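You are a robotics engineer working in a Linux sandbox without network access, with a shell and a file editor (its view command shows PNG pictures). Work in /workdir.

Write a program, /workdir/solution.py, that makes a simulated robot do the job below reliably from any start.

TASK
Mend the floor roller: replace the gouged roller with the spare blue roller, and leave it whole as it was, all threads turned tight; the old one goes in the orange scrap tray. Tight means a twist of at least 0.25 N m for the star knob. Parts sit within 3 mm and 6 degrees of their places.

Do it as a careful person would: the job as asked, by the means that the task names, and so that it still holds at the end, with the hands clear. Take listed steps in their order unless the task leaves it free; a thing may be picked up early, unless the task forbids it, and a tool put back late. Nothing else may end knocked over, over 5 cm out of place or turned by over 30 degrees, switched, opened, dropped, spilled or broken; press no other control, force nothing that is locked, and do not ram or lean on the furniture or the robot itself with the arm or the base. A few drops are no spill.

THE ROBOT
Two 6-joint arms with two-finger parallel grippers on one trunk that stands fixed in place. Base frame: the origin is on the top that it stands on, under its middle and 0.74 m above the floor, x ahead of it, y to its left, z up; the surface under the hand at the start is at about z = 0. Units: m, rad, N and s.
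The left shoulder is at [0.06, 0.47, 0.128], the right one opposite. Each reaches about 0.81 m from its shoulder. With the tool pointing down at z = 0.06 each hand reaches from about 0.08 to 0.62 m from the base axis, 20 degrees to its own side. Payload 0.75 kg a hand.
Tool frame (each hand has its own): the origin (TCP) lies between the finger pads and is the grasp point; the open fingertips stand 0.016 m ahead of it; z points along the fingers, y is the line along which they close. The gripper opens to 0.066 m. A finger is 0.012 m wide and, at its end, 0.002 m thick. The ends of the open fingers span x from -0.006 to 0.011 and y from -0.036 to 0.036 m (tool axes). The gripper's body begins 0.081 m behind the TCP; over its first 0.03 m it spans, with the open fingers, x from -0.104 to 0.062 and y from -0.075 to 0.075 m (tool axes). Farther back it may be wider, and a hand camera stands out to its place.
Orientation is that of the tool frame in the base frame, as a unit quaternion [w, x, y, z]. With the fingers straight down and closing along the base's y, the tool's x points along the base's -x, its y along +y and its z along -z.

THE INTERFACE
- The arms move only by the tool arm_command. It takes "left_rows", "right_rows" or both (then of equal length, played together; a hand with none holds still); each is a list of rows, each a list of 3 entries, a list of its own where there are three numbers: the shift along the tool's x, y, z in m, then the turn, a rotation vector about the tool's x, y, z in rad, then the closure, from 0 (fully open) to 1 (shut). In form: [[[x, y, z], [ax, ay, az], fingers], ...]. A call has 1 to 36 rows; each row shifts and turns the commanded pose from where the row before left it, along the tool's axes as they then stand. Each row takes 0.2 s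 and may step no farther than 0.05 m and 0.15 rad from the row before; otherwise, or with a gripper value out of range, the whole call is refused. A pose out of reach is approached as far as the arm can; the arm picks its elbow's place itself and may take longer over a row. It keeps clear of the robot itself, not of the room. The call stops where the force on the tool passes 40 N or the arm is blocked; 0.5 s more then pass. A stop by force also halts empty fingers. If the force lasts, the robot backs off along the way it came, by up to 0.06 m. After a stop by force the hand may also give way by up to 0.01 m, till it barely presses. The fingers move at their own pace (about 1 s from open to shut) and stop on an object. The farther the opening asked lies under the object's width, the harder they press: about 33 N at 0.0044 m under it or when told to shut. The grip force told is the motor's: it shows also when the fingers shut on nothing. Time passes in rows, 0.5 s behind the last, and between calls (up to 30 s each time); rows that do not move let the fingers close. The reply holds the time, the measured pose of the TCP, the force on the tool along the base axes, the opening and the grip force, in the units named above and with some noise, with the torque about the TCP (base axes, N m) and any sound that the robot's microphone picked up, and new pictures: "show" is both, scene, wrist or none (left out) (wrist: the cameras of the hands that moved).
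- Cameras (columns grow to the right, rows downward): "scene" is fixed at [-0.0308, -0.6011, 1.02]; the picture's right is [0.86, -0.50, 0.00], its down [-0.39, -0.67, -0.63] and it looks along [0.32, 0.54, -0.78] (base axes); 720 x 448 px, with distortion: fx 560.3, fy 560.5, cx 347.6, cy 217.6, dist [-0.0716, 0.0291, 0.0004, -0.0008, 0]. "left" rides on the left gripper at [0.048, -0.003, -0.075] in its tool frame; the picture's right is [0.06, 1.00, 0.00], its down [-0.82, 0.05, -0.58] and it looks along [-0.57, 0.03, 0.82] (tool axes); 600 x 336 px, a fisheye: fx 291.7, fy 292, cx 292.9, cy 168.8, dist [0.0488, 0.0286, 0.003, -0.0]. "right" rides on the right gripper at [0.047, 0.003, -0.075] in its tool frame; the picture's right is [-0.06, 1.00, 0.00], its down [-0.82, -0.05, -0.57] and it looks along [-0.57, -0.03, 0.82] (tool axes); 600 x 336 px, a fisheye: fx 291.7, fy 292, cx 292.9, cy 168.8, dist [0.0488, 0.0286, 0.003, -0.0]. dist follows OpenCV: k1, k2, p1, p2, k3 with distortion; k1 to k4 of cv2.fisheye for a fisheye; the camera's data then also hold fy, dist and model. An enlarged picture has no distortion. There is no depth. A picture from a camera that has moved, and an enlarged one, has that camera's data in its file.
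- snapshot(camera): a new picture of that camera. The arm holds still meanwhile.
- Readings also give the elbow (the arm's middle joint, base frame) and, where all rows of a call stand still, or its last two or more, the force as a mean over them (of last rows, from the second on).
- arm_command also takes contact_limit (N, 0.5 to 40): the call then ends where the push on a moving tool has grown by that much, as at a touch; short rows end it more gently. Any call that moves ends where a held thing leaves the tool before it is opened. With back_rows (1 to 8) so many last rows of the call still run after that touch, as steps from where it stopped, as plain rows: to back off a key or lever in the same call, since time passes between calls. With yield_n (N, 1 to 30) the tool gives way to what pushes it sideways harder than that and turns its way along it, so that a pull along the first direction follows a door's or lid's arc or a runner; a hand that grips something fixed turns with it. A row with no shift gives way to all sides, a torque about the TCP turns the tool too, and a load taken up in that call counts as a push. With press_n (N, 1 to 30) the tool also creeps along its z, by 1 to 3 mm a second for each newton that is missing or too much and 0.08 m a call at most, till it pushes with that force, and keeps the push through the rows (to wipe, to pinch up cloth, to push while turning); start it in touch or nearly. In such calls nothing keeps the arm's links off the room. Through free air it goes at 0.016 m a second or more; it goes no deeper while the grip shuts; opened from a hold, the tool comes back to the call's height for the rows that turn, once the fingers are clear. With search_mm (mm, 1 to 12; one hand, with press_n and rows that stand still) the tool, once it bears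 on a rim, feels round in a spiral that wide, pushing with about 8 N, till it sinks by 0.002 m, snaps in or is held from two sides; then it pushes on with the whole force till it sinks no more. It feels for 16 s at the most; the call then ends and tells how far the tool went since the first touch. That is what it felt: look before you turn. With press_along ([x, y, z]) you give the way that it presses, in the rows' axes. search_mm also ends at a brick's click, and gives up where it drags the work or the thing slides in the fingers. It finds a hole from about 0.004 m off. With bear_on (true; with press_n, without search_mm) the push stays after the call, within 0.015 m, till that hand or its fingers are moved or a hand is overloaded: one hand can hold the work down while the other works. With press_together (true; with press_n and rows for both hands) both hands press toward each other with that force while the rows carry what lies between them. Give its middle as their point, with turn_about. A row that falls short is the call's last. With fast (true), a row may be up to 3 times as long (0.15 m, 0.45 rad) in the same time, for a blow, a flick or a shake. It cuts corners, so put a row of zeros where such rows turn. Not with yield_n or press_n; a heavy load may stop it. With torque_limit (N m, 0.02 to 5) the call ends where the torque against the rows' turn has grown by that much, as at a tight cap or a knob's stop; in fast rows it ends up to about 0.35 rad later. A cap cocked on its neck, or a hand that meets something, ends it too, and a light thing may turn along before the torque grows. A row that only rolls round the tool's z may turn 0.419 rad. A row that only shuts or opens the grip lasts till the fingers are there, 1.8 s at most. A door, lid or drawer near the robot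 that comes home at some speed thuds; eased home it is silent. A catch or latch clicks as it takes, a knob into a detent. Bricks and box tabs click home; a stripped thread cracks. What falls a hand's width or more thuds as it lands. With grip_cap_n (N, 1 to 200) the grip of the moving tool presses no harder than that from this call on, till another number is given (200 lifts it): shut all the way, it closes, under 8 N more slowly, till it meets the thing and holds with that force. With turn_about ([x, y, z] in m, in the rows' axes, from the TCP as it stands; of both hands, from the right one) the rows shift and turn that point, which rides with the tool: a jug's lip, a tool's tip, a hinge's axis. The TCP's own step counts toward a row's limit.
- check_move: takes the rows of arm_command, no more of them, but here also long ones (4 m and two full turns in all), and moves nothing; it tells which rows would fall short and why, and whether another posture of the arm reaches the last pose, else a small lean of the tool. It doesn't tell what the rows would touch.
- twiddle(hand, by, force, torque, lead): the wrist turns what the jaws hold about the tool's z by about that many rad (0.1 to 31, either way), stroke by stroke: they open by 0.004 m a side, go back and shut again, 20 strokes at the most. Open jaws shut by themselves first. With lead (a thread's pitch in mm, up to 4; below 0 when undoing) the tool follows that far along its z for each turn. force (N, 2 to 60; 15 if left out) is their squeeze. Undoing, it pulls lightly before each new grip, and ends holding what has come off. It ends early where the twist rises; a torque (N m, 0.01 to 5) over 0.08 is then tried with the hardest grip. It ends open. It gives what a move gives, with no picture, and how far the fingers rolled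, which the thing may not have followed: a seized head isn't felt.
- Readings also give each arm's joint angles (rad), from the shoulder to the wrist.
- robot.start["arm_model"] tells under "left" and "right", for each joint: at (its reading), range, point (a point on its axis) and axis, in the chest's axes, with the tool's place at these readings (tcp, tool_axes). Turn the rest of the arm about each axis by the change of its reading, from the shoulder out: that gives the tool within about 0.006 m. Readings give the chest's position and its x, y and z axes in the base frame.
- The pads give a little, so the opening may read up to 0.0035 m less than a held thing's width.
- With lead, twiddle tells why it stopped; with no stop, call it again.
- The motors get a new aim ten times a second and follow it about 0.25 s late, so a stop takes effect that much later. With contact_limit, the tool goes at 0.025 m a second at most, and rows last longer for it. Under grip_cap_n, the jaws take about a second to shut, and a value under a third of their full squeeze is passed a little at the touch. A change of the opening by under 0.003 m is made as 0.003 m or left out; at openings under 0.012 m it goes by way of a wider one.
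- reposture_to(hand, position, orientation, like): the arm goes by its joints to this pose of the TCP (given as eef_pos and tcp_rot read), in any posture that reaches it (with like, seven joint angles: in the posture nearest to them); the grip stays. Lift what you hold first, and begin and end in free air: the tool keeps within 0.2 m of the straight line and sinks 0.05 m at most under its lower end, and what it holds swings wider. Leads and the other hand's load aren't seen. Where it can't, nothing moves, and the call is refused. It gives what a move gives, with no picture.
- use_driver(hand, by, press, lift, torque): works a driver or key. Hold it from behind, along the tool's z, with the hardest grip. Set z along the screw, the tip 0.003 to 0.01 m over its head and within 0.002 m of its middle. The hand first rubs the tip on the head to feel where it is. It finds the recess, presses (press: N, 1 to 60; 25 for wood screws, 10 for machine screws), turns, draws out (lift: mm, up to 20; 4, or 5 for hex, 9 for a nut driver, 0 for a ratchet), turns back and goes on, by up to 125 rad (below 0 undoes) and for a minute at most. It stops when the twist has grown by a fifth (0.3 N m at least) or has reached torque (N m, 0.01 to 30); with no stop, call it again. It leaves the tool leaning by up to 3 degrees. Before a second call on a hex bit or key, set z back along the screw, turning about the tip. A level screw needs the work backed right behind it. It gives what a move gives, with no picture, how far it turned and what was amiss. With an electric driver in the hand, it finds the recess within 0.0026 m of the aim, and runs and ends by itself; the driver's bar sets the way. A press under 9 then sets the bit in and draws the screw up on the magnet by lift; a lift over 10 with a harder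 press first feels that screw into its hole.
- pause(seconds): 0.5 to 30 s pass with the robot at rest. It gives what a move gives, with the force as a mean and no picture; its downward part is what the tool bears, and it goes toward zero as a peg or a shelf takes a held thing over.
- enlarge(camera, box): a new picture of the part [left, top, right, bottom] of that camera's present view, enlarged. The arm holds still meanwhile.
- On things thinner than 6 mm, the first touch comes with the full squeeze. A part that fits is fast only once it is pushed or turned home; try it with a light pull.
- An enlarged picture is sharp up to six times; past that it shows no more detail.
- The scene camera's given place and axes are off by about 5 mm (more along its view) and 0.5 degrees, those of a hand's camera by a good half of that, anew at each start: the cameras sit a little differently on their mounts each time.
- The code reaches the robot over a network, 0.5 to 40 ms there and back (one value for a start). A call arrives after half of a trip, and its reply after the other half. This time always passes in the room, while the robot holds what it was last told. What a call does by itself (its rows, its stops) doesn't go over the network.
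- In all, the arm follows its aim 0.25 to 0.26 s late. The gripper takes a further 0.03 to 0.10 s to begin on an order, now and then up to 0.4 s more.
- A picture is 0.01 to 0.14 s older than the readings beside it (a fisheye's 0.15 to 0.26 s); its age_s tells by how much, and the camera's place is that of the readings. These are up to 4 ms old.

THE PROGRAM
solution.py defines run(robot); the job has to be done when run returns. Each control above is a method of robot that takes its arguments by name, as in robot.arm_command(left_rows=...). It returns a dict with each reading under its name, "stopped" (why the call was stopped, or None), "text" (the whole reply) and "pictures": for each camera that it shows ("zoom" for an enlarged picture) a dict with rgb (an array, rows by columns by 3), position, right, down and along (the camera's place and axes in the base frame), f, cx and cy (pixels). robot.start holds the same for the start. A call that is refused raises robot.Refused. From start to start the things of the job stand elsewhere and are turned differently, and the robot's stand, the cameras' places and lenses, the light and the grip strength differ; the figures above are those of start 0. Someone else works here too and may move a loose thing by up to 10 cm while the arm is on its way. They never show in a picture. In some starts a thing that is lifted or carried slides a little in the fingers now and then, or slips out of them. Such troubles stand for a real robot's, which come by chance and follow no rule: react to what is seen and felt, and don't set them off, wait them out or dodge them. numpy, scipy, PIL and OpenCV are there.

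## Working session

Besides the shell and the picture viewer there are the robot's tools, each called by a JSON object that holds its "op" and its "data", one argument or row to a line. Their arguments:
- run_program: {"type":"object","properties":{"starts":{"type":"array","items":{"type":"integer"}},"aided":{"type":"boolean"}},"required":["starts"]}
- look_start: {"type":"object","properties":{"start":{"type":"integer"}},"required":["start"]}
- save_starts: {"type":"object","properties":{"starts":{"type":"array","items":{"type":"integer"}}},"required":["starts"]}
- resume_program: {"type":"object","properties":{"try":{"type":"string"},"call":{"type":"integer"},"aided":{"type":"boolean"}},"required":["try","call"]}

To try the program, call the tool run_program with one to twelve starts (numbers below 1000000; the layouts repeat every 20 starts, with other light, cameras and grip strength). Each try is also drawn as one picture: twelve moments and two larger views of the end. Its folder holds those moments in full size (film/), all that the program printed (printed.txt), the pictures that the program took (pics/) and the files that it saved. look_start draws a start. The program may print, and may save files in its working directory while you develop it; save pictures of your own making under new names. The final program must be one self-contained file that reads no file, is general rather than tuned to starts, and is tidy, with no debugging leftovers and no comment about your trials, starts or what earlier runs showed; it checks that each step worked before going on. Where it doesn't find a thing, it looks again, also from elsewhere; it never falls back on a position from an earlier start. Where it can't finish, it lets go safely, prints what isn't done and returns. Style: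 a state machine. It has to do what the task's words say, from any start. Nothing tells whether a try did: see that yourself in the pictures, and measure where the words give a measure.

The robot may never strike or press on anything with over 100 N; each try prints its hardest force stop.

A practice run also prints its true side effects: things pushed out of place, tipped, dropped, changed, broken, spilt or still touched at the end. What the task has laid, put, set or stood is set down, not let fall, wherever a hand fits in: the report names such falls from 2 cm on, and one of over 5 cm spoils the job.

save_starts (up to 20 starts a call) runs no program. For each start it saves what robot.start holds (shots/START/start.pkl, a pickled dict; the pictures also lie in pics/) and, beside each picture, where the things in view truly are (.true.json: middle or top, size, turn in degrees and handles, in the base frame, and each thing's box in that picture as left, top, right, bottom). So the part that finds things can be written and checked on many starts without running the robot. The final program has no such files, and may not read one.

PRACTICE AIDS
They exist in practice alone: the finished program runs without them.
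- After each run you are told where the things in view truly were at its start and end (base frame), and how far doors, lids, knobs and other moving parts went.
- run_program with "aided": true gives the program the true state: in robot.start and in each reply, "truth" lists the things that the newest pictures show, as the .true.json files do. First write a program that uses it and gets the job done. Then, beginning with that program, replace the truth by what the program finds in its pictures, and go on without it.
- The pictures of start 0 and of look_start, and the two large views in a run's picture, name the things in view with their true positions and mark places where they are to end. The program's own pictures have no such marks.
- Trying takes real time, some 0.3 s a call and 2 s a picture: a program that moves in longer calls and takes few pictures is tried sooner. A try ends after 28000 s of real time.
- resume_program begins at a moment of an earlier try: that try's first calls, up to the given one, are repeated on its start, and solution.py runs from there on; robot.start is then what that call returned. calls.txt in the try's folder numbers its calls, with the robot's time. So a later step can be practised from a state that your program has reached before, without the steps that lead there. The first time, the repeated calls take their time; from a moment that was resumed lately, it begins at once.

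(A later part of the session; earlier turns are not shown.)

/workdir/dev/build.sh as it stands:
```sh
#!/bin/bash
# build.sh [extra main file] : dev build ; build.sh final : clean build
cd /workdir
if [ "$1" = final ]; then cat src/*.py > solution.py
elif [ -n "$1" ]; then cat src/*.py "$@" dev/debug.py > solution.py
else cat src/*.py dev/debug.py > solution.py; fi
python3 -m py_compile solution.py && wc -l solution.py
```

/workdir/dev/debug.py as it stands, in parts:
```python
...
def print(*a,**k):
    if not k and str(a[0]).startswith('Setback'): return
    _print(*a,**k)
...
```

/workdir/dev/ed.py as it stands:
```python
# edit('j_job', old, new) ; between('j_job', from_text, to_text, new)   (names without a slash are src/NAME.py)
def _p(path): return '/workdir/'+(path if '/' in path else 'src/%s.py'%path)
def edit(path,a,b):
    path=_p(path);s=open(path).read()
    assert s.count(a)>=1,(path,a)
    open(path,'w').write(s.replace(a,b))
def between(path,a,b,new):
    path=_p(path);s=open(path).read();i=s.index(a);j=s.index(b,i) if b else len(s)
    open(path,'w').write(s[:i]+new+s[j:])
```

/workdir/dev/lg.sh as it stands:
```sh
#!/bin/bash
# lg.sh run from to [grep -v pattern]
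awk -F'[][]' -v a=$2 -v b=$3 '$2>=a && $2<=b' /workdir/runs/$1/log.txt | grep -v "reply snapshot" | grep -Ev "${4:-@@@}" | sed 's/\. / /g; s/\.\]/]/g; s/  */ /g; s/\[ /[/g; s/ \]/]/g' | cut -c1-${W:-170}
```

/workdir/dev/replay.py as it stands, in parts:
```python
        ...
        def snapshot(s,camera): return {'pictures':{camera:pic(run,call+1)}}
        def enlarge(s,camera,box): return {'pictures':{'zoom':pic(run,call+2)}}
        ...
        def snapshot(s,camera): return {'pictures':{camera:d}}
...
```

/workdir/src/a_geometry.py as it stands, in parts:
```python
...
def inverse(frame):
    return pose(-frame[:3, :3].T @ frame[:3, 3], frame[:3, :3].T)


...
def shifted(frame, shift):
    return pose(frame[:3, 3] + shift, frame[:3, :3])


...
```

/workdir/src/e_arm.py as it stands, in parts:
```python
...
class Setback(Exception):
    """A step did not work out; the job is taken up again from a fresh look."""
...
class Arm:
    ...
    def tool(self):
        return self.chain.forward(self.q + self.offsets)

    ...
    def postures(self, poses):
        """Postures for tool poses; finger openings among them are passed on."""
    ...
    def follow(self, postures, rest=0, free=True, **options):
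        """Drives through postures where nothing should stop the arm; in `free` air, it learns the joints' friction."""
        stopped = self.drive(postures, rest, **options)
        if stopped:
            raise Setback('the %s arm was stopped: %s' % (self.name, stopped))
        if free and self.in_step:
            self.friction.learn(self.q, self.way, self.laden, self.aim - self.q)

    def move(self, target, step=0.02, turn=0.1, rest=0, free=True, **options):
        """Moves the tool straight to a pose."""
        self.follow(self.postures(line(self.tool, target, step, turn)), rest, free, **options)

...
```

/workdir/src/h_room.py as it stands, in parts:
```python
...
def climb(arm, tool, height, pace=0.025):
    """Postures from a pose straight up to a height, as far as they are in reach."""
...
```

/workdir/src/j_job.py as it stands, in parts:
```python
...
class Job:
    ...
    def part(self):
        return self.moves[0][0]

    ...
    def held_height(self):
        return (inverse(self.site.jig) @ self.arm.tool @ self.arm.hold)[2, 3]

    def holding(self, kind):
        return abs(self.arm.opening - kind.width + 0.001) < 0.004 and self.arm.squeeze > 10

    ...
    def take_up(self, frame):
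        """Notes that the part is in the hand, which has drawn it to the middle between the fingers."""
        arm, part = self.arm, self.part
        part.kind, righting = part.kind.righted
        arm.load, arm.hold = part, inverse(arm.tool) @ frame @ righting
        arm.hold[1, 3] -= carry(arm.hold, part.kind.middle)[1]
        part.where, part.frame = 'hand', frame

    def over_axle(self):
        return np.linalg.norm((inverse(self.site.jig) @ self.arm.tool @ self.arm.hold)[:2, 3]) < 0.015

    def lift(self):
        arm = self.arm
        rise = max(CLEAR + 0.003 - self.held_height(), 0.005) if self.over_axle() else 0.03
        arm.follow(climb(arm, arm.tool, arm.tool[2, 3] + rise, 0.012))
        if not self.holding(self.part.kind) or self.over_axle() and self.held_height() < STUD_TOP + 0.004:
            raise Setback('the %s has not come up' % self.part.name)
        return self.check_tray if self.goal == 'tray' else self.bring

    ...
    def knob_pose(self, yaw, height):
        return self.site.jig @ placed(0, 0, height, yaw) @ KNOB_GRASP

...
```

{"op": "resume_program", "data": {
  "try": "030_start308",
  "call": 73,
  "aided": true
}}

```text
start 308: the program ran to its end; ended at 169 s after 7 calls; force stops 0; side effects: jr knob is still touched; picture: runs/032_start308/film.png
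truly, at the start (base frame, m): blue roller middle [0.15, 0.0, 0.049], turned -90.0 degrees; nylon spacer middle [0.15, 0.0, 0.082], turned -90.0 degrees; spare blue roller middle [0.14, -0.09, 0.029], turned -157.0 degrees; nylon spacer middle [0.15, 0.0, 0.148], turned -90.0 degrees; blue roller middle [0.15, 0.0, 0.181], turned -90.0 degrees; side plate bar middle [0.171, 0.0, 0.215], turned -90.0 degrees; star knob middle [0.15, 0.0, 0.233], turned -90.0 degrees; gouged roller middle [0.15, 0.0, 0.115], turned -90.0 degrees; scrap top [0.25, -0.27, 0.004], turned -90.0 degrees; roller leaflet middle [0.454, 0.277, 0.133], turned -82.0 degrees; orange scrap tray middle [0.25, -0.27, 0.015], turned -90.0 degrees; hand roller frame middle [0.3, 0.0, 0.121], turned -90.0 degrees
truly, at the end (base frame, m): blue roller middle [0.15, 0.0, 0.052], turned -90.0 degrees; nylon spacer middle [0.15, 0.0, 0.085], turned -90.0 degrees; spare blue roller middle [0.14, -0.09, 0.029], turned -157.0 degrees; nylon spacer middle [0.15, 0.0, 0.151], turned -90.0 degrees; blue roller middle [0.151, 0.0, 0.184], turned -90.0 degrees; side plate bar middle [0.172, 0.001, 0.218], turned -90.0 degrees; star knob middle [0.151, 0.0, 0.244], turned -141.0 degrees; gouged roller middle [0.15, 0.0, 0.118], turned -90.0 degrees; scrap top [0.25, -0.27, 0.004], turned -90.0 degrees; hand roller frame middle [0.3, 0.0, 0.123], turned -90.0 degrees; orange scrap tray middle [0.25, -0.27, 0.015], turned -90.0 degrees; roller leaflet middle [0.454, 0.277, 0.133], turned -82.0 degrees
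start 164.3 [0.1626, 0.0105, 0.2466] [1.4, 12.2, -11.0] [-0.6, 0.24, -0.15] 0.0384 None [('side plate bar', [0.171, 0.0, 0.215], 0), ('star knob', [0.15, 0.0, 0.241], 0)]
snap 164.3 [0.1626, 0.0105, 0.2466] [1.4, 12.2, -11.0] [-0.6, 0.24, -0.15] 0.0384 None [('side plate bar', [0.171, 0.0, 0.215], 0), ('star knob', [0.15, 0.0, 0.241], 0)]
up 2 165.1 [0.1626, 0.0102, 0.2467] [2.1, 15.1, -14.8] [-0.75, 0.18, -0.13] 0.0384 None [('side plate bar', [0.171, 0.0, 0.215], 0), ('star knob', [0.15, 0.0, 0.241], 0)]
up 4 165.9 [0.1626, 0.01, 0.2468] [2.4, 14.4, -15.5] [-0.67, 0.16, -0.12] 0.0384 None [('side plate bar', [0.171, 0.0, 0.215], 0), ('star knob', [0.15, -0.001, 0.241], 0)]
up 6 166.6 [0.1625, 0.0105, 0.247] [1.6, 15.9, -18.5] [-0.63, 0.1, -0.05] 0.0384 None [('side plate bar', [0.171, 0.0, 0.215], 0), ('star knob', [0.15, 0.0, 0.241], 0)]
up 8 167.4 [0.1625, 0.0104, 0.2471] [1.1, 17.1, -21.0] [-0.63, 0.02, -0.01] 0.0384 None [('side plate bar', [0.171, 0.0, 0.215], 0), ('star knob', [0.15, 0.0, 0.241], 0)]
up 10 168.1 [0.1627, 0.0104, 0.2482] [1.7, 17.2, -21.3] [-0.59, 0.12, 0.01] 0.0384 None [('side plate bar', [0.171, 0.0, 0.216], 0), ('star knob', [0.15, 0.0, 0.242], 0)]
up 12 168.8 [0.163, 0.0107, 0.2502] [2.0, 18.7, -22.8] [-0.55, 0.1, 0.02] 0.0384 None [('side plate bar', [0.172, 0.001, 0.218], 0), ('star knob', [0.151, 0.0, 0.244], 0)]
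```

```bash
cd /workdir && cat > solution.py <<'E'
import numpy as np
def run(robot):
    r=robot.start
    def show(tag,r): print(tag,r['t'],r['left_eef_pos'],r['left_contact_force'],r['left_moment'],r['left_opening'],r.get('stopped'),[(t['name'],t['centre'],t.get('tilt')) for t in r.get('truth',[]) if t['name'] in ('star knob','side plate bar')])
    show('start',r)
    robot.snapshot(camera='left')
    robot.enlarge(camera='left',box=[150,20,450,320])
E
echo ok
```

```text
ok
```

{"op": "resume_program", "data": {
  "try": "030_start308",
  "call": 74,
  "aided": true
}}

```text
start 308: the program ran to its end; ended at 166 s after 2 calls; force stops 0; side effects: jr knob is still touched; picture: runs/033_start308/film.png
truly, at the start (base frame, m): blue roller middle [0.15, 0.0, 0.049], turned -90.0 degrees; nylon spacer middle [0.15, 0.0, 0.082], turned -90.0 degrees; spare blue roller middle [0.14, -0.09, 0.029], turned -157.0 degrees; nylon spacer middle [0.15, 0.0, 0.148], turned -90.0 degrees; blue roller middle [0.15, 0.0, 0.181], turned -90.0 degrees; side plate bar middle [0.171, 0.0, 0.215], turned -90.0 degrees; star knob middle [0.15, 0.0, 0.233], turned -90.0 degrees; gouged roller middle [0.15, 0.0, 0.115], turned -90.0 degrees; scrap top [0.25, -0.27, 0.004], turned -90.0 degrees; roller leaflet middle [0.454, 0.277, 0.133], turned -82.0 degrees; orange scrap tray middle [0.25, -0.27, 0.015], turned -90.0 degrees; hand roller frame middle [0.3, 0.0, 0.121], turned -90.0 degrees
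truly, at the end (base frame, m): blue roller middle [0.15, 0.001, 0.055], turned -90.0 degrees; nylon spacer middle [0.15, 0.001, 0.088], turned -90.0 degrees; spare blue roller middle [0.14, -0.09, 0.029], turned -157.0 degrees; nylon spacer middle [0.151, 0.001, 0.154], turned -90.0 degrees; blue roller middle [0.151, 0.002, 0.187], turned -90.0 degrees; side plate bar middle [0.172, 0.002, 0.221], turned -90.0 degrees; star knob middle [0.152, 0.002, 0.246], turned -141.0 degrees; gouged roller middle [0.15, 0.001, 0.121], turned -90.0 degrees; scrap top [0.25, -0.27, 0.004], turned -90.0 degrees; hand roller frame middle [0.3, 0.0, 0.126], turned -90.0 degrees; orange scrap tray middle [0.25, -0.27, 0.015], turned -90.0 degrees; roller leaflet middle [0.454, 0.277, 0.133], turned -82.0 degrees
start 165.7 [0.1642, 0.0128, 0.2528] [2.2, 12.1, -21.2] [-0.44, 0.09, -0.01] 0.0384 None [('side plate bar', [0.172, 0.002, 0.221], 1), ('star knob', [0.152, 0.002, 0.246], 1)]
```

```bash
cd /workdir && cat > /tmp/e.py <<'E'
import sys;sys.path.insert(0,'dev')
from ed import edit
edit('j_job','''            if loose_before or gives[-1] > np.median(gives) + 0.0025 or height > THREAD_TOP:
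                before = arm.tool[2, 3]
                arm.move(self.knob_pose(end, height + 0.013), 0.004, free=False)
                if arm.tool[2, 3] - before > 0.004:
                    self.take_up(arm.tool @ inverse(KNOB_GRASP))
                    arm.follow(arm.postures(self.arc((end, middle), (CLEAR, CLEAR), 8 * DEG)))
                    return self.lift
''','''            if (loose_before or gives[-1] > np.median(gives) + 0.0025 or height > THREAD_TOP) and self.comes_away():
                self.take_up(arm.tool @ inverse(KNOB_GRASP))
                arm.follow(arm.postures(self.arc((end, middle), (CLEAR, CLEAR), 8 * DEG)))
                return self.lift
''')
edit('j_job','''    def unscrew(self):
''','''    def comes_away(self):
        """Tells whether the knob follows a pull that is too light to lift the frame out of its jig."""
        arm, before = self.arm, self.arm.tool
        arm.move(shifted(before, UP * 0.007), 0.004, free=False)
        return arm.tool[2, 3] - before[2, 3] > 0.004

    def unscrew(self):
''')
edit('j_job','''    def lift(self):
        arm = self.arm
        rise = max(CLEAR + 0.003 - self.held_height(), 0.005) if self.over_axle() else 0.03
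        arm.follow(climb(arm, arm.tool, arm.tool[2, 3] + rise, 0.012))
        if not self.holding(self.part.kind) or self.over_axle() and self.held_height() < STUD_TOP + 0.004:
            raise Setback('the %s has not come up' % self.part.name)
''','''    def lift(self):
        """Takes the part up; one that sticks on the axle would drag the frame along, so it is put back and let go."""
        arm, kind, on_axle = self.arm, self.part.kind, self.over_axle()
        rise = max(CLEAR + 0.003 - self.held_height(), 0.005) if on_axle else 0.03
        way_up = climb(arm, arm.tool, arm.tool[2, 3] + rise, 0.012)
        arm.follow(way_up)
        if on_axle and self.held_height() < CLEAR - 0.004:
            arm.follow(way_up[::-1] + [kind.opening], free=False)
        if not self.holding(kind):
            raise Setback('the %s has not come up' % self.part.name)
''')
E
python3 /tmp/e.py && cat > dev/pulltest.py <<'E'

_STOP=lambda job,name: job.setbacks>3 or name=='set_down'
_gb=Job.go_back;_CNT=[0]
def _gb2(job,end,begin,height,rest=0):
    _CNT[0]+=1
    if _CNT[0]%2==0:
        z=job.arm.tool[2,3];r=job.comes_away();print('T%.1f'%((job.arm.tool[2,3]-z)*1e3),end=' ')
    return _gb(job,end,begin,height,rest)
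Job.go_back=_gb2
E
dev/build.sh dev/pulltest.py; grep -h "lift l" runs/02[2678]_*/log.txt | grep -E -- "-26\.1" | cut -c1-200;  grep -l -E -- "lift l.*-26\.1" runs/02[2678]_*/log.txt
```

```text
2280 solution.py
[109]   lift l 9 t 221 [199.   5. 267.] miss [ -0.6  -0.8 -26.1] [-0.2 -0.2 -0.2] held [ -0.5  -1.4 218.9] lead [0. 0. 0. 0. 0. 0.] F [-0.  0. -0.] Mz 0.0 t6 -0.03 w 0.0 g 26
runs/026_start203/log.txt
```

{"op": "run_program", "data": {
  "starts": [8,10,18,3,12,15,0,2],
  "aided": true
}}

```text
start 8: the program ran to its end; ended at 193 s after 92 calls; force stops 0; side effects: jr knob is still touched; picture: runs/034_start8/film.png
truly, at the start (base frame, m): blue roller middle [0.15, 0.0, 0.049], turned -90.0 degrees; spare blue roller middle [0.14, -0.09, 0.029], turned -157.0 degrees; blue roller middle [0.15, 0.0, 0.181], turned -90.0 degrees; side plate bar middle [0.171, 0.0, 0.215], turned -90.0 degrees; star knob middle [0.15, 0.0, 0.233], turned -90.0 degrees; gouged roller middle [0.15, 0.0, 0.115], turned -90.0 degrees; scrap top [0.25, -0.27, 0.004], turned -90.0 degrees; hand roller frame middle [0.3, 0.0, 0.121], turned -90.0 degrees; roller leaflet middle [0.454, 0.277, 0.133], turned -82.0 degrees; orange scrap tray middle [0.25, -0.27, 0.015], turned -90.0 degrees
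truly, at the end (base frame, m): blue roller middle [0.15, 0.0, 0.049], turned -90.0 degrees; spare blue roller middle [0.14, -0.09, 0.029], turned -157.0 degrees; blue roller middle [0.15, 0.0, 0.181], turned -90.0 degrees; side plate bar middle [0.171, 0.001, 0.215], turned -90.0 degrees; star knob middle [0.167, 0.15, 0.052], turned -69.0 degrees; gouged roller middle [0.15, 0.0, 0.115], turned -90.0 degrees; scrap top [0.25, -0.27, 0.004], turned -90.0 degrees; hand roller frame middle [0.299, 0.0, 0.121], turned -90.0 degrees; roller leaflet middle [0.454, 0.277, 0.133], turned -82.0 degrees; orange scrap tray middle [0.25, -0.27, 0.015], turned -90.0 degrees
T-0.1 T0.2 T0.5 T-0.1 T0.5 T0.3 T0.1 T0.0 T0.0 dev stop at set_down
real 346 s, calls 92

start 10: the program ran to its end; ended at 243 s after 118 calls; force stops 0; side effects: jr knob is still touched; picture: runs/034_start10/film.png
truly, at the start (base frame, m): blue roller middle [0.2, 0.1, 0.049], turned -90.0 degrees; spare blue roller middle [0.205, -0.027, 0.029], turned -39.0 degrees; nylon spacer middle [0.2, 0.1, 0.148], turned -90.0 degrees; blue roller middle [0.2, 0.1, 0.181], turned -90.0 degrees; side plate bar middle [0.221, 0.1, 0.215], turned -90.0 degrees; star knob middle [0.2, 0.1, 0.233], turned -90.0 degrees; gouged roller middle [0.2, 0.1, 0.115], turned -90.0 degrees; scrap top [0.3, -0.17, 0.004], turned -90.0 degrees; hand roller frame middle [0.35, 0.1, 0.121], turned -90.0 degrees; roller leaflet middle [0.384, 0.392, 0.133], turned -107.0 degrees; orange scrap tray middle [0.3, -0.17, 0.015], turned -90.0 degrees
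truly, at the end (base frame, m): blue roller middle [0.2, 0.1, 0.049], turned -90.0 degrees; spare blue roller middle [0.205, -0.027, 0.029], turned -39.0 degrees; nylon spacer middle [0.2, 0.1, 0.148], turned -90.0 degrees; blue roller middle [0.2, 0.1, 0.181], turned -90.0 degrees; side plate bar middle [0.221, 0.101, 0.215], turned -90.0 degrees; star knob middle [0.062, 0.159, 0.058], turned -105.0 degrees; gouged roller middle [0.2, 0.1, 0.115], turned -90.0 degrees; scrap top [0.3, -0.17, 0.004], turned -90.0 degrees; hand roller frame middle [0.349, 0.1, 0.121], turned -90.0 degrees; roller leaflet middle [0.384, 0.392, 0.133], turned -107.0 degrees; orange scrap tray middle [0.3, -0.17, 0.015], turned -90.0 degrees
T0.0 T0.3 T-0.0 T0.3 T-0.0 T-0.0 T-0.0 T0.2 T-0.1 dev stop at set_down
real 383 s, calls 118

start 18: the program ran to its end; ended at 188 s after 91 calls; force stops 0; side effects: jr knob is still touched; picture: runs/034_start18/film.png
truly, at the start (base frame, m): blue roller middle [0.15, 0.0, 0.049], turned -90.0 degrees; spare blue roller middle [0.144, -0.123, 0.029], turned -161.0 degrees; blue roller middle [0.15, 0.0, 0.181], turned -90.0 degrees; side plate bar middle [0.171, 0.0, 0.215], turned -90.0 degrees; star knob middle [0.15, 0.0, 0.233], turned -90.0 degrees; gouged roller middle [0.15, 0.0, 0.115], turned -90.0 degrees; scrap top [0.25, -0.27, 0.004], turned -90.0 degrees; roller leaflet middle [0.385, 0.361, 0.133], turned -73.0 degrees; hand roller frame middle [0.3, 0.0, 0.121], turned -90.0 degrees; orange scrap tray middle [0.25, -0.27, 0.015], turned -90.0 degrees
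truly, at the end (base frame, m): blue roller middle [0.15, 0.0, 0.049], turned -90.0 degrees; spare blue roller middle [0.144, -0.123, 0.029], turned -161.0 degrees; blue roller middle [0.15, 0.0, 0.181], turned -90.0 degrees; side plate bar middle [0.17, 0.0, 0.215], turned -90.0 degrees; star knob middle [0.105, 0.146, 0.061], turned -72.0 degrees; gouged roller middle [0.15, 0.0, 0.115], turned -90.0 degrees; scrap top [0.25, -0.27, 0.004], turned -90.0 degrees; hand roller frame middle [0.299, 0.0, 0.121], turned -90.0 degrees; roller leaflet middle [0.385, 0.361, 0.133], turned -73.0 degrees; orange scrap tray middle [0.25, -0.27, 0.015], turned -90.0 degrees
T0.1 T0.2 T0.2 T0.2 T0.2 T0.1 T0.0 T-0.0 T0.3 dev stop at set_down
real 333 s, calls 91

start 3: the program ran to its end; ended at 187 s after 90 calls; force stops 0; side effects: jr knob is still touched; picture: runs/034_start3/film.png
truly, at the start (base frame, m): blue roller middle [0.2, 0.0, 0.049], turned -90.0 degrees; nylon spacer middle [0.2, 0.0, 0.082], turned -90.0 degrees; spare blue roller middle [0.194, -0.098, 0.029], turned -94.0 degrees; nylon spacer middle [0.2, 0.0, 0.148], turned -90.0 degrees; blue roller middle [0.2, 0.0, 0.181], turned -90.0 degrees; side plate bar middle [0.221, 0.0, 0.215], turned -90.0 degrees; star knob middle [0.2, 0.0, 0.233], turned -90.0 degrees; gouged roller middle [0.2, 0.0, 0.115], turned -90.0 degrees; scrap top [0.3, -0.27, 0.004], turned -90.0 degrees; hand roller frame middle [0.35, 0.0, 0.121], turned -90.0 degrees; roller leaflet middle [0.421, 0.312, 0.133], turned -108.0 degrees; orange scrap tray middle [0.3, -0.27, 0.015], turned -90.0 degrees
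truly, at the end (base frame, m): blue roller middle [0.2, 0.0, 0.049], turned -90.0 degrees; nylon spacer middle [0.2, 0.0, 0.082], turned -90.0 degrees; spare blue roller middle [0.194, -0.098, 0.029], turned -94.0 degrees; nylon spacer middle [0.2, 0.0, 0.148], turned -90.0 degrees; blue roller middle [0.2, 0.0, 0.181], turned -90.0 degrees; side plate bar middle [0.221, 0.0, 0.215], turned -90.0 degrees; star knob middle [0.198, 0.144, 0.059], turned -77.0 degrees; gouged roller middle [0.2, 0.0, 0.115], turned -90.0 degrees; scrap top [0.3, -0.27, 0.004], turned -90.0 degrees; hand roller frame middle [0.349, 0.0, 0.121], turned -90.0 degrees; roller leaflet middle [0.421, 0.312, 0.133], turned -108.0 degrees; orange scrap tray middle [0.3, -0.27, 0.015], turned -90.0 degrees
T0.0 T0.3 T0.1 T0.3 T0.2 T0.2 T0.3 T0.3 T0.1 dev stop at set_down
real 332 s, calls 90

start 12: the program ran to its end; ended at 330 s after 156 calls; force stops 3, the hardest at 57 N; side effects: none; picture: runs/034_start12/film.png
truly, at the start (base frame, m): blue roller middle [0.25, 0.1, 0.049], turned -90.0 degrees; nylon spacer middle [0.25, 0.1, 0.082], turned -90.0 degrees; spare blue roller middle [0.129, -0.132, 0.029], turned -153.0 degrees; nylon spacer middle [0.25, 0.1, 0.148], turned -90.0 degrees; blue roller middle [0.25, 0.1, 0.181], turned -90.0 degrees; side plate bar middle [0.271, 0.1, 0.215], turned -90.0 degrees; star knob middle [0.25, 0.1, 0.233], turned -90.0 degrees; gouged roller middle [0.25, 0.1, 0.115], turned -90.0 degrees; scrap top [0.323, -0.071, 0.004], turned 81.0 degrees; hand roller frame middle [0.4, 0.1, 0.121], turned -90.0 degrees; orange scrap tray middle [0.323, -0.071, 0.015], turned 81.0 degrees
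truly, at the end (base frame, m): blue roller middle [0.25, 0.1, 0.049], turned -90.0 degrees; nylon spacer middle [0.25, 0.1, 0.082], turned -90.0 degrees; spare blue roller middle [0.129, -0.132, 0.029], turned -153.0 degrees; nylon spacer middle [0.25, 0.1, 0.148], turned -90.0 degrees; blue roller middle [0.25, 0.1, 0.181], turned -90.0 degrees; side plate bar middle [0.271, 0.099, 0.215], turned -90.0 degrees; star knob middle [0.405, 0.303, 0.017], turned 169.0 degrees; gouged roller middle [0.25, 0.1, 0.115], turned -90.0 degrees; scrap top [0.323, -0.071, 0.004], turned 81.0 degrees
T0.2 T0.2 T0.1 T0.1 T0.0 T0.3 T0.1 T0.3 T-0.1 T5.6 dev stop at recover
real 426 s, calls 156

start 15: the program ran to its end; ended at 188 s after 90 calls; force stops 0; side effects: jr knob is still touched; jr knob does not stay where it was left; picture: runs/034_start15/film.png
truly, at the start (base frame, m): blue roller middle [0.3, 0.05, 0.049], turned -90.0 degrees; nylon spacer middle [0.3, 0.05, 0.082], turned -90.0 degrees; spare blue roller middle [0.336, 0.148, 0.029], turned -44.0 degrees; nylon spacer middle [0.3, 0.05, 0.148], turned -90.0 degrees; blue roller middle [0.3, 0.05, 0.181], turned -90.0 degrees; side plate bar middle [0.321, 0.05, 0.215], turned -90.0 degrees; star knob middle [0.3, 0.05, 0.233], turned -90.0 degrees; gouged roller middle [0.3, 0.05, 0.115], turned -90.0 degrees; scrap top [0.217, -0.165, 0.004], turned 165.0 degrees; hand roller frame middle [0.45, 0.05, 0.121], turned -90.0 degrees; orange scrap tray middle [0.217, -0.165, 0.015], turned 165.0 degrees
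truly, at the end (base frame, m): blue roller middle [0.3, 0.05, 0.049], turned -90.0 degrees; nylon spacer middle [0.3, 0.05, 0.082], turned -90.0 degrees; spare blue roller middle [0.336, 0.148, 0.029], turned -44.0 degrees; nylon spacer middle [0.3, 0.05, 0.148], turned -90.0 degrees; blue roller middle [0.3, 0.05, 0.181], turned -90.0 degrees; side plate bar middle [0.32, 0.051, 0.215], turned -90.0 degrees; star knob middle [0.163, 0.097, 0.055], turned -86.0 degrees; gouged roller middle [0.3, 0.05, 0.115], turned -90.0 degrees; scrap top [0.217, -0.165, 0.004], turned 165.0 degrees; hand roller frame middle [0.449, 0.05, 0.121], turned -90.0 degrees; orange scrap tray middle [0.217, -0.165, 0.015], turned 165.0 degrees
T0.3 T0.2 T0.4 T0.2 T0.0 T0.5 T0.4 T0.1 T0.1 dev stop at set_down
real 339 s, calls 90

start 0: the program ran to its end; ended at 186 s after 90 calls; force stops 0; side effects: jr knob is still touched; picture: runs/034_start0/film.png
truly, at the start (base frame, m): blue roller middle [0.3, 0.05, 0.049], turned -90.0 degrees; nylon spacer middle [0.3, 0.05, 0.082], turned -90.0 degrees; spare blue roller middle [0.198, -0.027, 0.029], turned 62.0 degrees; nylon spacer middle [0.3, 0.05, 0.148], turned -90.0 degrees; blue roller middle [0.3, 0.05, 0.181], turned -90.0 degrees; side plate bar middle [0.321, 0.05, 0.215], turned -90.0 degrees; star knob middle [0.3, 0.05, 0.233], turned -90.0 degrees; gouged roller middle [0.3, 0.05, 0.115], turned -90.0 degrees; scrap top [0.331, -0.153, 0.004], turned 88.0 degrees; roller leaflet middle [0.502, 0.407, 0.133], turned -74.0 degrees; orange scrap tray middle [0.331, -0.153, 0.015], turned 88.0 degrees
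truly, at the end (base frame, m): blue roller middle [0.3, 0.05, 0.049], turned -90.0 degrees; nylon spacer middle [0.3, 0.05, 0.082], turned -90.0 degrees; spare blue roller middle [0.198, -0.027, 0.029], turned 62.0 degrees; blue roller middle [0.3, 0.05, 0.181], turned -90.0 degrees; side plate bar middle [0.321, 0.05, 0.215], turned -90.0 degrees; star knob middle [0.359, 0.192, 0.057], turned -58.0 degrees; gouged roller middle [0.3, 0.05, 0.115], turned -90.0 degrees; scrap top [0.331, -0.153, 0.004], turned 88.0 degrees; hand roller frame middle [0.449, 0.05, 0.121], turned -90.0 degrees; roller leaflet middle [0.502, 0.407, 0.133], turned -74.0 degrees; orange scrap tray middle [0.331, -0.153, 0.015], turned 88.0 degrees
T-0.0 T-0.1 T-0.1 T0.2 T0.1 T0.2 T0.0 T0.1 T0.2 dev stop at set_down
real 338 s, calls 90

start 2: the program ran to its end; ended at 187 s after 90 calls; force stops 0; side effects: jr knob is still touched; picture: runs/034_start2/film.png
truly, at the start (base frame, m): blue roller middle [0.3, 0.1, 0.049], turned -90.0 degrees; spare blue roller middle [0.346, -0.012, 0.029], turned 83.0 degrees; blue roller middle [0.3, 0.1, 0.181], turned -90.0 degrees; side plate bar middle [0.321, 0.1, 0.215], turned -90.0 degrees; star knob middle [0.3, 0.1, 0.233], turned -90.0 degrees; gouged roller middle [0.3, 0.1, 0.115], turned -90.0 degrees; scrap top [0.291, -0.152, 0.004], turned 47.0 degrees; hand roller frame middle [0.45, 0.1, 0.121], turned -90.0 degrees
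truly, at the end (base frame, m): blue roller middle [0.3, 0.1, 0.049], turned -90.0 degrees; nylon spacer middle [0.3, 0.1, 0.082], turned -90.0 degrees; spare blue roller middle [0.346, -0.012, 0.029], turned 83.0 degrees; blue roller middle [0.3, 0.1, 0.181], turned -90.0 degrees; side plate bar middle [0.32, 0.101, 0.215], turned -90.0 degrees; star knob middle [0.348, 0.25, 0.06], turned -65.0 degrees; gouged roller middle [0.3, 0.1, 0.115], turned -90.0 degrees; scrap top [0.291, -0.152, 0.004], turned 47.0 degrees; hand roller frame middle [0.449, 0.1, 0.121], turned -90.0 degrees; roller leaflet middle [0.566, 0.406, 0.133], turned -86.0 degrees; orange scrap tray middle [0.291, -0.152, 0.015], turned 47.0 degrees
T0.2 T0.2 T0.2 T0.0 T0.1 T-0.1 T0.1 T-0.0 T0.4 dev stop at set_down
real 338 s, calls 90
```

```bash
cd /workdir && W=190 dev/lg.sh 034_start12 82 160 'chi2|colour|sync' | awk 'NR<=110'
```

```text
[82] unscrew l 9 t 169 [248 106 249] miss [0.6 -0.1 -5.8] [0.1 0.3 0.3] lead [8 -5 -32 -9 18 -5] F [-2 12 -11] Mz -0.15 t6 0.17 w 38.1 g 29
[83] comes_away l 2 t 170 [248 104 249] miss [0.2 -1 -7.1] [0.4 0.1 0.5] lead [5 -11 -30 -5 15 -15] F [-3 13 -12] Mz -0.12 t6 0.22 w 38.1 g 30
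[84] go_back l 11 t 173 [249 106 248] miss [1.4 0.6 -0.1] [0.1 -0.1 -0.1] lead [2 -3 -16 7 2 2] F [-6 8 -5] Mz 0.08 t6 -0.02 w 50.1 g 0
[85] unscrew l 9 t 176 [247 105 254] miss [-0.7 -0.6 -1.4] [0.3 -0.1 -0.5] lead [2 -4 -21 -1 8 8] F [-3 11 -7] Mz -0.11 t6 -0.00 w 38.4 g 30
[86] comes_away l 2 t 177 [246 105 257] miss [-0.3 0.2 -3.1] [0.1 0.1 -0.1] lead [1 -2 -29 -6 13 -4] F [-3 11 -8] Mz -0.06 t6 0.06 w 38.4 g 30
[87] go_back l 11 t 180 [247 105 250] miss [-0.1 -1 0.7] [0.2 -0.3 -0.3] lead [-6 -5 -11 13 0 -3] F [-6 9 -6] Mz 0.1 t6 0.01 w 50.4 g 0
[88] unscrew l 9 t 183 [235 100 251] miss [-12.4 -5.7 -4.1] [0.5 1 -1.9] lead [-21 -9 -19 -19 2 10] F [-7 10 -2] Mz -0.1 t6 -0.02 w 35.4 g 30
[89] comes_away l 2 t 184 [235 100 257] miss [-0.3 0.4 -1.4] [0.1 0 -0.1] lead [-1 -1 -25 -5 10 -1] F [-3 11 -7] Mz -0.04 t6 0.06 w 35.4 g 30
[90] reply arm_command 186.9 None ['heard: thud']
[90] go_back l 11 t 187 [247 105 248] miss [-0 -0.9 -1.5] [0.1 -0.1 -0.3] lead [-3 -5 -19 7 7 1] F [-5 7 -7] Mz 0.08 t6 -0.02 w 50.4 g 0
[91] unscrew l 9 t 190 [246 105 255] miss [-1 -0.5 -1.1] [-0.1 0.1 -0.7] lead [3 1 -26 -7 14 11] F [-4 13 -7] Mz -0.11 t6 -0.00 w 0.0 g 23
[91] !! Setback('the fingers have lost the knob')
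[91] == recover star knob -> table left t 190 cpu 8
[92] recover l 5 t 192 [245 105 291] miss [-1.3 -0.6 -3.2] [0.1 -0 -0.3] lead [-1 -0 -32 -5 16 -5] F [-3 14 -7] Mz -0.11 t6 -0.01 w 50.3 g 0
[92] == search_axle star knob -> table left t 192 cpu 8
[94] travel l 13 t 197 [273 147 351] miss [0.5 -1.6 1.5] [0.2 0 -0.1] lead [-5 -29 14 11 -10 -6] F [10 -6 6] Mz -0.09 t6 -0.01 w 50.3 g 0
[95] fit 14 jig score 0.75 n 629 moved [-2.5 2 -0.8] [0.4 0.7 -0]
[97] fit 15 KNOB score 0.17 n 167 moved [-1.1 3.4 -0.6] [-0.9 -0.2 0.3]
[97] fit 16 KNOB score 0.16 n 169 moved [-0.1 0.1 0.6] [-0.1 0 0.4]
[97] fit 17 KNOB score 0.16 n 169 moved [-1.2 -0.1 1.5] [-0.1 -0.3 20.4]
[97] seated star knob 0.17 [1.3 3.3 218.4] tilt [0.4 0.8] yaw -40
[98] fit 18 KNOB score 0.30 n 126 moved [0.1 4.2 -0.3] [-17.2 -5 0.3]
[98] fit 19 KNOB score 0.30 n 129 moved [-2.9 4.4 3.4] [-15.7 -8 -8.3]
[98] fit 20 KNOB score 0.32 n 129 moved [-1.1 8 2.7] [-9.1 8.9 -1.4]
[98] seated star knob 0.32 [1.7 7.9 229.4] tilt [11.5 5.3] yaw -40
[98] == search star knob -> table left t 197 cpu 9
[99] TRUTH {'name': 'star knob', 'centre': [0.405, 0.303, 0.017], 'size': [0.04, 0.04, 0.028], 'yaw': 169.0, 'tilt': 180, 'foot_top_z': [0.003, 0.031]}
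[100] TRUTH {'name': 'star knob', 'centre': [0.405, 0.303, 0.017], 'size': [0.04, 0.04, 0.028], 'yaw': 169.0, 'tilt': 180, 'foot_top_z': [0.003, 0.031]}
[100] travel l 2 t 200 [272 150 320] miss [-0.6 0 0.2] [-0.1 -0.2 -0.1] lead [-3 -19 -5 4 -0 1] F [10 -6 6] Mz -0.19 t6 0.01 w 50.3 g 0
[101] TRUTH {'name': 'star knob', 'centre': [0.405, 0.303, 0.017], 'size': [0.04, 0.04, 0.028], 'yaw': 169.0, 'tilt': 180, 'foot_top_z': [0.003, 0.031]}
[102] TRUTH {'name': 'star knob', 'centre': [0.405, 0.303, 0.017], 'size': [0.04, 0.04, 0.028], 'yaw': 169.0, 'tilt': 180, 'foot_top_z': [0.003, 0.031]}
[103] TRUTH {'name': 'star knob', 'centre': [0.405, 0.303, 0.017], 'size': [0.04, 0.04, 0.028], 'yaw': 169.0, 'tilt': 180, 'foot_top_z': [0.003, 0.031]}
[104] TRUTH {'name': 'star knob', 'centre': [0.405, 0.303, 0.017], 'size': [0.04, 0.04, 0.028], 'yaw': 169.0, 'tilt': 180, 'foot_top_z': [0.003, 0.031]}
[104] travel l 14 t 206 [55 -46 179] miss [-4.9 -0.5 -0.6] [0.1 0 -0.5] lead [-5 -8 0 4 -2 -3] F [0 -1 4] Mz -0.1 t6 0.00 w 50.3 g 0
[105] TRUTH {'name': 'star knob', 'centre': [0.405, 0.303, 0.017], 'size': [0.04, 0.04, 0.028], 'yaw': 169.0, 'tilt': 180, 'foot_top_z': [0.003, 0.031]}
[105] stray at [-0.05 -0.045] False
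[106] TRUTH {'name': 'star knob', 'centre': [0.405, 0.303, 0.017], 'size': [0.04, 0.04, 0.028], 'yaw': 169.0, 'tilt': 180, 'foot_top_z': [0.003, 0.031]}
[107] TRUTH {'name': 'star knob', 'centre': [0.405, 0.303, 0.017], 'size': [0.04, 0.04, 0.028], 'yaw': 169.0, 'tilt': 180, 'foot_top_z': [0.003, 0.031]}
[107] travel l 10 t 210 [179 -74 180] miss [0.1 0.7 -0.3] [0 0.1 0.1] lead [-2 -4 -7 7 -1 -0] F [3 -2 4] Mz -0.25 t6 -0.03 w 50.3 g 0
[108] TRUTH {'name': 'star knob', 'centre': [0.405, 0.303, 0.017], 'size': [0.04, 0.04, 0.028], 'yaw': 169.0, 'tilt': 180, 'foot_top_z': [0.003, 0.031]}
[108] stray at [0.095 -0.145] False
[109] TRUTH {'name': 'star knob', 'centre': [0.405, 0.303, 0.017], 'size': [0.04, 0.04, 0.028], 'yaw': 169.0, 'tilt': 180, 'foot_top_z': [0.003, 0.031]}
[110] TRUTH {'name': 'star knob', 'centre': [0.405, 0.303, 0.017], 'size': [0.04, 0.04, 0.028], 'yaw': 169.0, 'tilt': 180, 'foot_top_z': [0.003, 0.031]}
[111] TRUTH {'name': 'star knob', 'centre': [0.405, 0.303, 0.017], 'size': [0.04, 0.04, 0.028], 'yaw': 169.0, 'tilt': 180, 'foot_top_z': [0.003, 0.031]}
[112] TRUTH {'name': 'star knob', 'centre': [0.405, 0.303, 0.017], 'size': [0.04, 0.04, 0.028], 'yaw': 169.0, 'tilt': 180, 'foot_top_z': [0.003, 0.031]}
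[112] reply arm_command 229.1 stopped in row 9 (left hand): the force on the tool passed its limit at 46 N (the readings are from after the stop); the commanded pose is now the measured one 
[112] travel l 78 t 229 [-5 782 214] miss [4.8 1.4 34.4] [3.3 -1 -1.4] lead [0 0 0 0 0 0] F [-0 -9 -3] Mz -0.05 t6 0.02 w 50.3 g 0
[112] !! Setback('the left arm was stopped: stopped in row 9 (left hand): the force on the tool passed its limit at 46 N (the readings are from after the stop); the commanded pose is now the
[112] == recover star knob -> table left t 229 cpu 11
[113] TRUTH {'name': 'star knob', 'centre': [0.405, 0.303, 0.017], 'size': [0.04, 0.04, 0.028], 'yaw': 169.0, 'tilt': 180, 'foot_top_z': [0.003, 0.031]}
[113] reply arm_command 230.3 None ['stops so far: 1, the hardest at 46 N']
[113] recover l 3 t 230 [-5 782 215] miss [0 0 0.1] [-0 -0 0] lead [0 -4 -1 -0 -1 0] F [-0 -4 -1] Mz 0.01 t6 0.02 w 50.3 g 0
[113] == search_axle star knob -> table left t 230 cpu 11
[114] TRUTH {'name': 'star knob', 'centre': [0.405, 0.303, 0.017], 'size': [0.04, 0.04, 0.028], 'yaw': 169.0, 'tilt': 180, 'foot_top_z': [0.003, 0.031]}
[114] reply reposture_to 231.1 None ['stops so far: 1, the hardest at 46 N']
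[115] TRUTH {'name': 'star knob', 'centre': [0.405, 0.303, 0.017], 'size': [0.04, 0.04, 0.028], 'yaw': 169.0, 'tilt': 180, 'foot_top_z': [0.003, 0.031]}
[115] reply arm_command 239.0 None ['stops so far: 1, the hardest at 46 N']
[116] TRUTH {'name': 'star knob', 'centre': [0.405, 0.303, 0.017], 'size': [0.04, 0.04, 0.028], 'yaw': 169.0, 'tilt': 180, 'foot_top_z': [0.003, 0.031]}
[116] reply arm_command 245.1 None ['stops so far: 1, the hardest at 46 N']
[116] travel l 60 t 245 [199 106 351] miss [0.9 -0.1 1.5] [0 -0.1 0.2] lead [4 -27 -8 -5 -8 1] F [-0 0 -5] Mz 0.05 t6 -0.04 w 50.3 g 0
[117] TRUTH {'name': 'star knob', 'centre': [0.405, 0.303, 0.017], 'size': [0.04, 0.04, 0.028], 'yaw': 169.0, 'tilt': 180, 'foot_top_z': [0.003, 0.031]}
[117] fit 21 jig score 0.72 n 840 moved [1.1 -1 1.4] [-0 -0.1 -0.1]
[118] TRUTH {'name': 'star knob', 'centre': [0.405, 0.303, 0.017], 'size': [0.04, 0.04, 0.028], 'yaw': 169.0, 'tilt': 180, 'foot_top_z': [0.003, 0.031]}
[119] TRUTH {'name': 'star knob', 'centre': [0.405, 0.303, 0.017], 'size': [0.04, 0.04, 0.028], 'yaw': 169.0, 'tilt': 180, 'foot_top_z': [0.003, 0.031]}
[119] fit 22 KNOB score 0.33 n 166 moved [0.7 -2.6 -6.2] [2.4 0 0.2]
[119] fit 23 KNOB score 0.21 n 170 moved [-0.2 -1.4 -0.7] [0.3 -0 -9.7]
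[119] fit 24 KNOB score 0.21 n 170 moved [-1 -0.7 -0.4] [0.3 -0.5 10.4]
[119] seated star knob 0.33 [0.7 -2.6 212.8] tilt [0 -2.4] yaw 0
[120] TRUTH {'name': 'star knob', 'centre': [0.405, 0.303, 0.017], 'size': [0.04, 0.04, 0.028], 'yaw': 169.0, 'tilt': 180, 'foot_top_z': [0.003, 0.031]}
[120] fit 25 KNOB score 0.27 n 143 moved [-5.2 -0.2 6.3] [-2.8 -21.9 2.4]
[120] fit 26 KNOB score 0.31 n 145 moved [-2.3 -3.1 9.5] [2.5 -28.7 3.2]
[120] fit 27 KNOB score 0.29 n 145 moved [-3.4 -1 8.7] [-16.1 -21.8 3.3]
[120] seated star knob 0.31 [-3.2 -2.1 236.2] tilt [-26.9 6.4] yaw 2
[120] == search star knob -> table left t 245 cpu 13
[121] TRUTH {'name': 'star knob', 'centre': [0.405, 0.303, 0.017], 'size': [0.04, 0.04, 0.028], 'yaw': 169.0, 'tilt': 180, 'foot_top_z': [0.003, 0.031]}
[121] reply reposture_to 247.6 None ['stops so far: 1, the hardest at 46 N']
[122] TRUTH {'name': 'star knob', 'centre': [0.405, 0.303, 0.017], 'size': [0.04, 0.04, 0.028], 'yaw': 169.0, 'tilt': 180, 'foot_top_z': [0.003, 0.031]}
[122] reply arm_command 249.0 None ['stops so far: 1, the hardest at 46 N']
[122] travel l 2 t 249 [198 108 320] miss [0.4 1.2 -0.2] [0.1 -0.1 -0.1] lead [3 -20 -8 -0 -2 4] F [1 -14 7] Mz 0.17 t6 -0.02 w 50.3 g 0
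[123] TRUTH {'name': 'star knob', 'centre': [0.405, 0.303, 0.017], 'size': [0.04, 0.04, 0.028], 'yaw': 169.0, 'tilt': 180, 'foot_top_z': [0.003, 0.031]}
[124] TRUTH {'name': 'star knob', 'centre': [0.405, 0.303, 0.017], 'size': [0.04, 0.04, 0.028], 'yaw': 169.0, 'tilt': 180, 'foot_top_z': [0.003, 0.031]}
[125] TRUTH {'name': 'star knob', 'centre': [0.405, 0.303, 0.017], 'size': [0.04, 0.04, 0.028], 'yaw': 169.0, 'tilt': 180, 'foot_top_z': [0.003, 0.031]}
[125] reply reposture_to 250.3 None ['stops so far: 1, the hardest at 46 N']
[126] TRUTH {'name': 'star knob', 'centre': [0.405, 0.303, 0.017], 'size': [0.04, 0.04, 0.028], 'yaw': 169.0, 'tilt': 180, 'foot_top_z': [0.003, 0.031]}
[126] reply arm_command 256.6 None ['stops so far: 1, the hardest at 46 N']
[126] travel l 26 t 257 [60 -46 180] miss [-0 -0.9 -0] [0.1 0.2 -0.2] lead [-2 -14 -3 6 -2 -1] F [-6 19 -4] Mz 0.2 t6 0.03 w 50.3 g 0
[127] TRUTH {'name': 'star knob', 'centre': [0.405, 0.303, 0.017], 'size': [0.04, 0.04, 0.028], 'yaw': 169.0, 'tilt': 180, 'foot_top_z': [0.003, 0.031]}
[127] stray at [-0.05 -0.045] False
[128] TRUTH {'name': 'star knob', 'centre': [0.405, 0.303, 0.017], 'size': [0.04, 0.04, 0.028], 'yaw': 169.0, 'tilt': 180, 'foot_top_z': [0.003, 0.031]}
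[128] reply reposture_to 257.6 None ['stops so far: 1, the hardest at 46 N']
[129] TRUTH {'name': 'star knob', 'centre': [0.405, 0.303, 0.017], 'size': [0.04, 0.04, 0.028], 'yaw': 169.0, 'tilt': 180, 'foot_top_z': [0.003, 0.031]}
[129] reply arm_command 260.2 None ['stops so far: 1, the hardest at 46 N']
[129] travel l 4 t 260 [170 -79 181] miss [1 0.7 1.5] [-0.2 0 0.1] lead [1 -32 -4 6 -4 5] F [9 -18 1] Mz -0.28 t6 -0.08 w 50.3 g 0
[130] TRUTH {'name': 'star knob', 'centre': [0.405, 0.303, 0.017], 'size': [0.04, 0.04, 0.028], 'yaw': 169.0, 'tilt': 180, 'foot_top_z': [0.003, 0.031]}
[130] stray at [0.085 -0.15] False
[131] TRUTH {'name': 'star knob', 'centre': [0.405, 0.303, 0.017], 'size': [0.04, 0.04, 0.028], 'yaw': 169.0, 'tilt': 180, 'foot_top_z': [0.003, 0.031]}
[131] reply reposture_to 261.2 None ['stops so far: 1, the hardest at 46 N']
[132] TRUTH {'name': 'star knob', 'centre': [0.405, 0.303, 0.017], 'size': [0.04, 0.04, 0.028], 'yaw': 169.0, 'tilt': 180, 'foot_top_z': [0.003, 0.031]}
[132] reply arm_command 269.1 None ['stops so far: 1, the hardest at 46 N']
[133] TRUTH {'name': 'star knob', 'centre': [0.405, 0.303, 0.017], 'size': [0.04, 0.04, 0.028], 'yaw': 169.0, 'tilt': 180, 'foot_top_z': [0.003, 0.031]}
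[133] reply arm_command 276.9 None ['stops so far: 1, the hardest at 46 N']
[134] TRUTH {'name': 'star knob', 'centre': [0.405, 0.303, 0.017], 'size': [0.04, 0.04, 0.028], 'yaw': 169.0, 'tilt': 180, 'foot_top_z': [0.003, 0.031]}
[134] reply arm_command 279.2 stopped in row 10 (left hand): the force on the tool passed its limit at 57 N (the readings are from after the stop); the commanded pose is now the measured one
[134] travel l 80 t 279 [-7 778 214] miss [3.3 -2.5 33.5] [2.3 -2.1 -2.2] lead [0 0 0 0 0 0] F [-0 -11 -3] Mz -0.03 t6 -0.02 w 50.3 g 0
[134] !! Setback('the left arm was stopped: stopped in row 10 (left hand): the force on the tool passed its limit at 57 N (the readings are from after the stop); the commanded pose is now th
[134] == recover star knob -> table left t 279 cpu 14
[135] TRUTH {'name': 'star knob', 'centre': [0.405, 0.303, 0.017], 'size': [0.04, 0.04, 0.028], 'yaw': 169.0, 'tilt': 180, 'foot_top_z': [0.003, 0.031]}
[135] reply arm_command 280.4 None ['stops so far: 2, the hardest at 57 N']
[135] recover l 3 t 280 [-7 778 214] miss [0.1 -0 0.2] [-0 -0 0] lead [-0 -5 -1 -1 -1 -0] F [0 -4 -2] Mz 0.02 t6 0.09 w 50.3 g 0
[135] == search_axle star knob -> table left t 280 cpu 14
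```

```bash
cd /workdir && grep -E '==|!!' runs/034_start10/log.txt | cut -c1-150
```

```text
[0] == begin star knob -> table right t 0 cpu 1
[2] == survey star knob -> table right t 2 cpu 1
[14]    !! Setback('the floor roller does not show')
[14] == recover star knob -> table right t 19 cpu 11
[14] == survey star knob -> table right t 19 cpu 11
[56] == plan star knob -> table right t 94 cpu 17
[59] == find star knob -> table left t 108 cpu 18
[63] == grasp star knob -> table left t 114 cpu 19
[66] == unscrew star knob -> table left t 119 cpu 19
[114] == lift star knob -> table left t 236 cpu 20
[115] == bring star knob -> table left t 237 cpu 20
[118] == set_down star knob -> table left t 242 cpu 21
```

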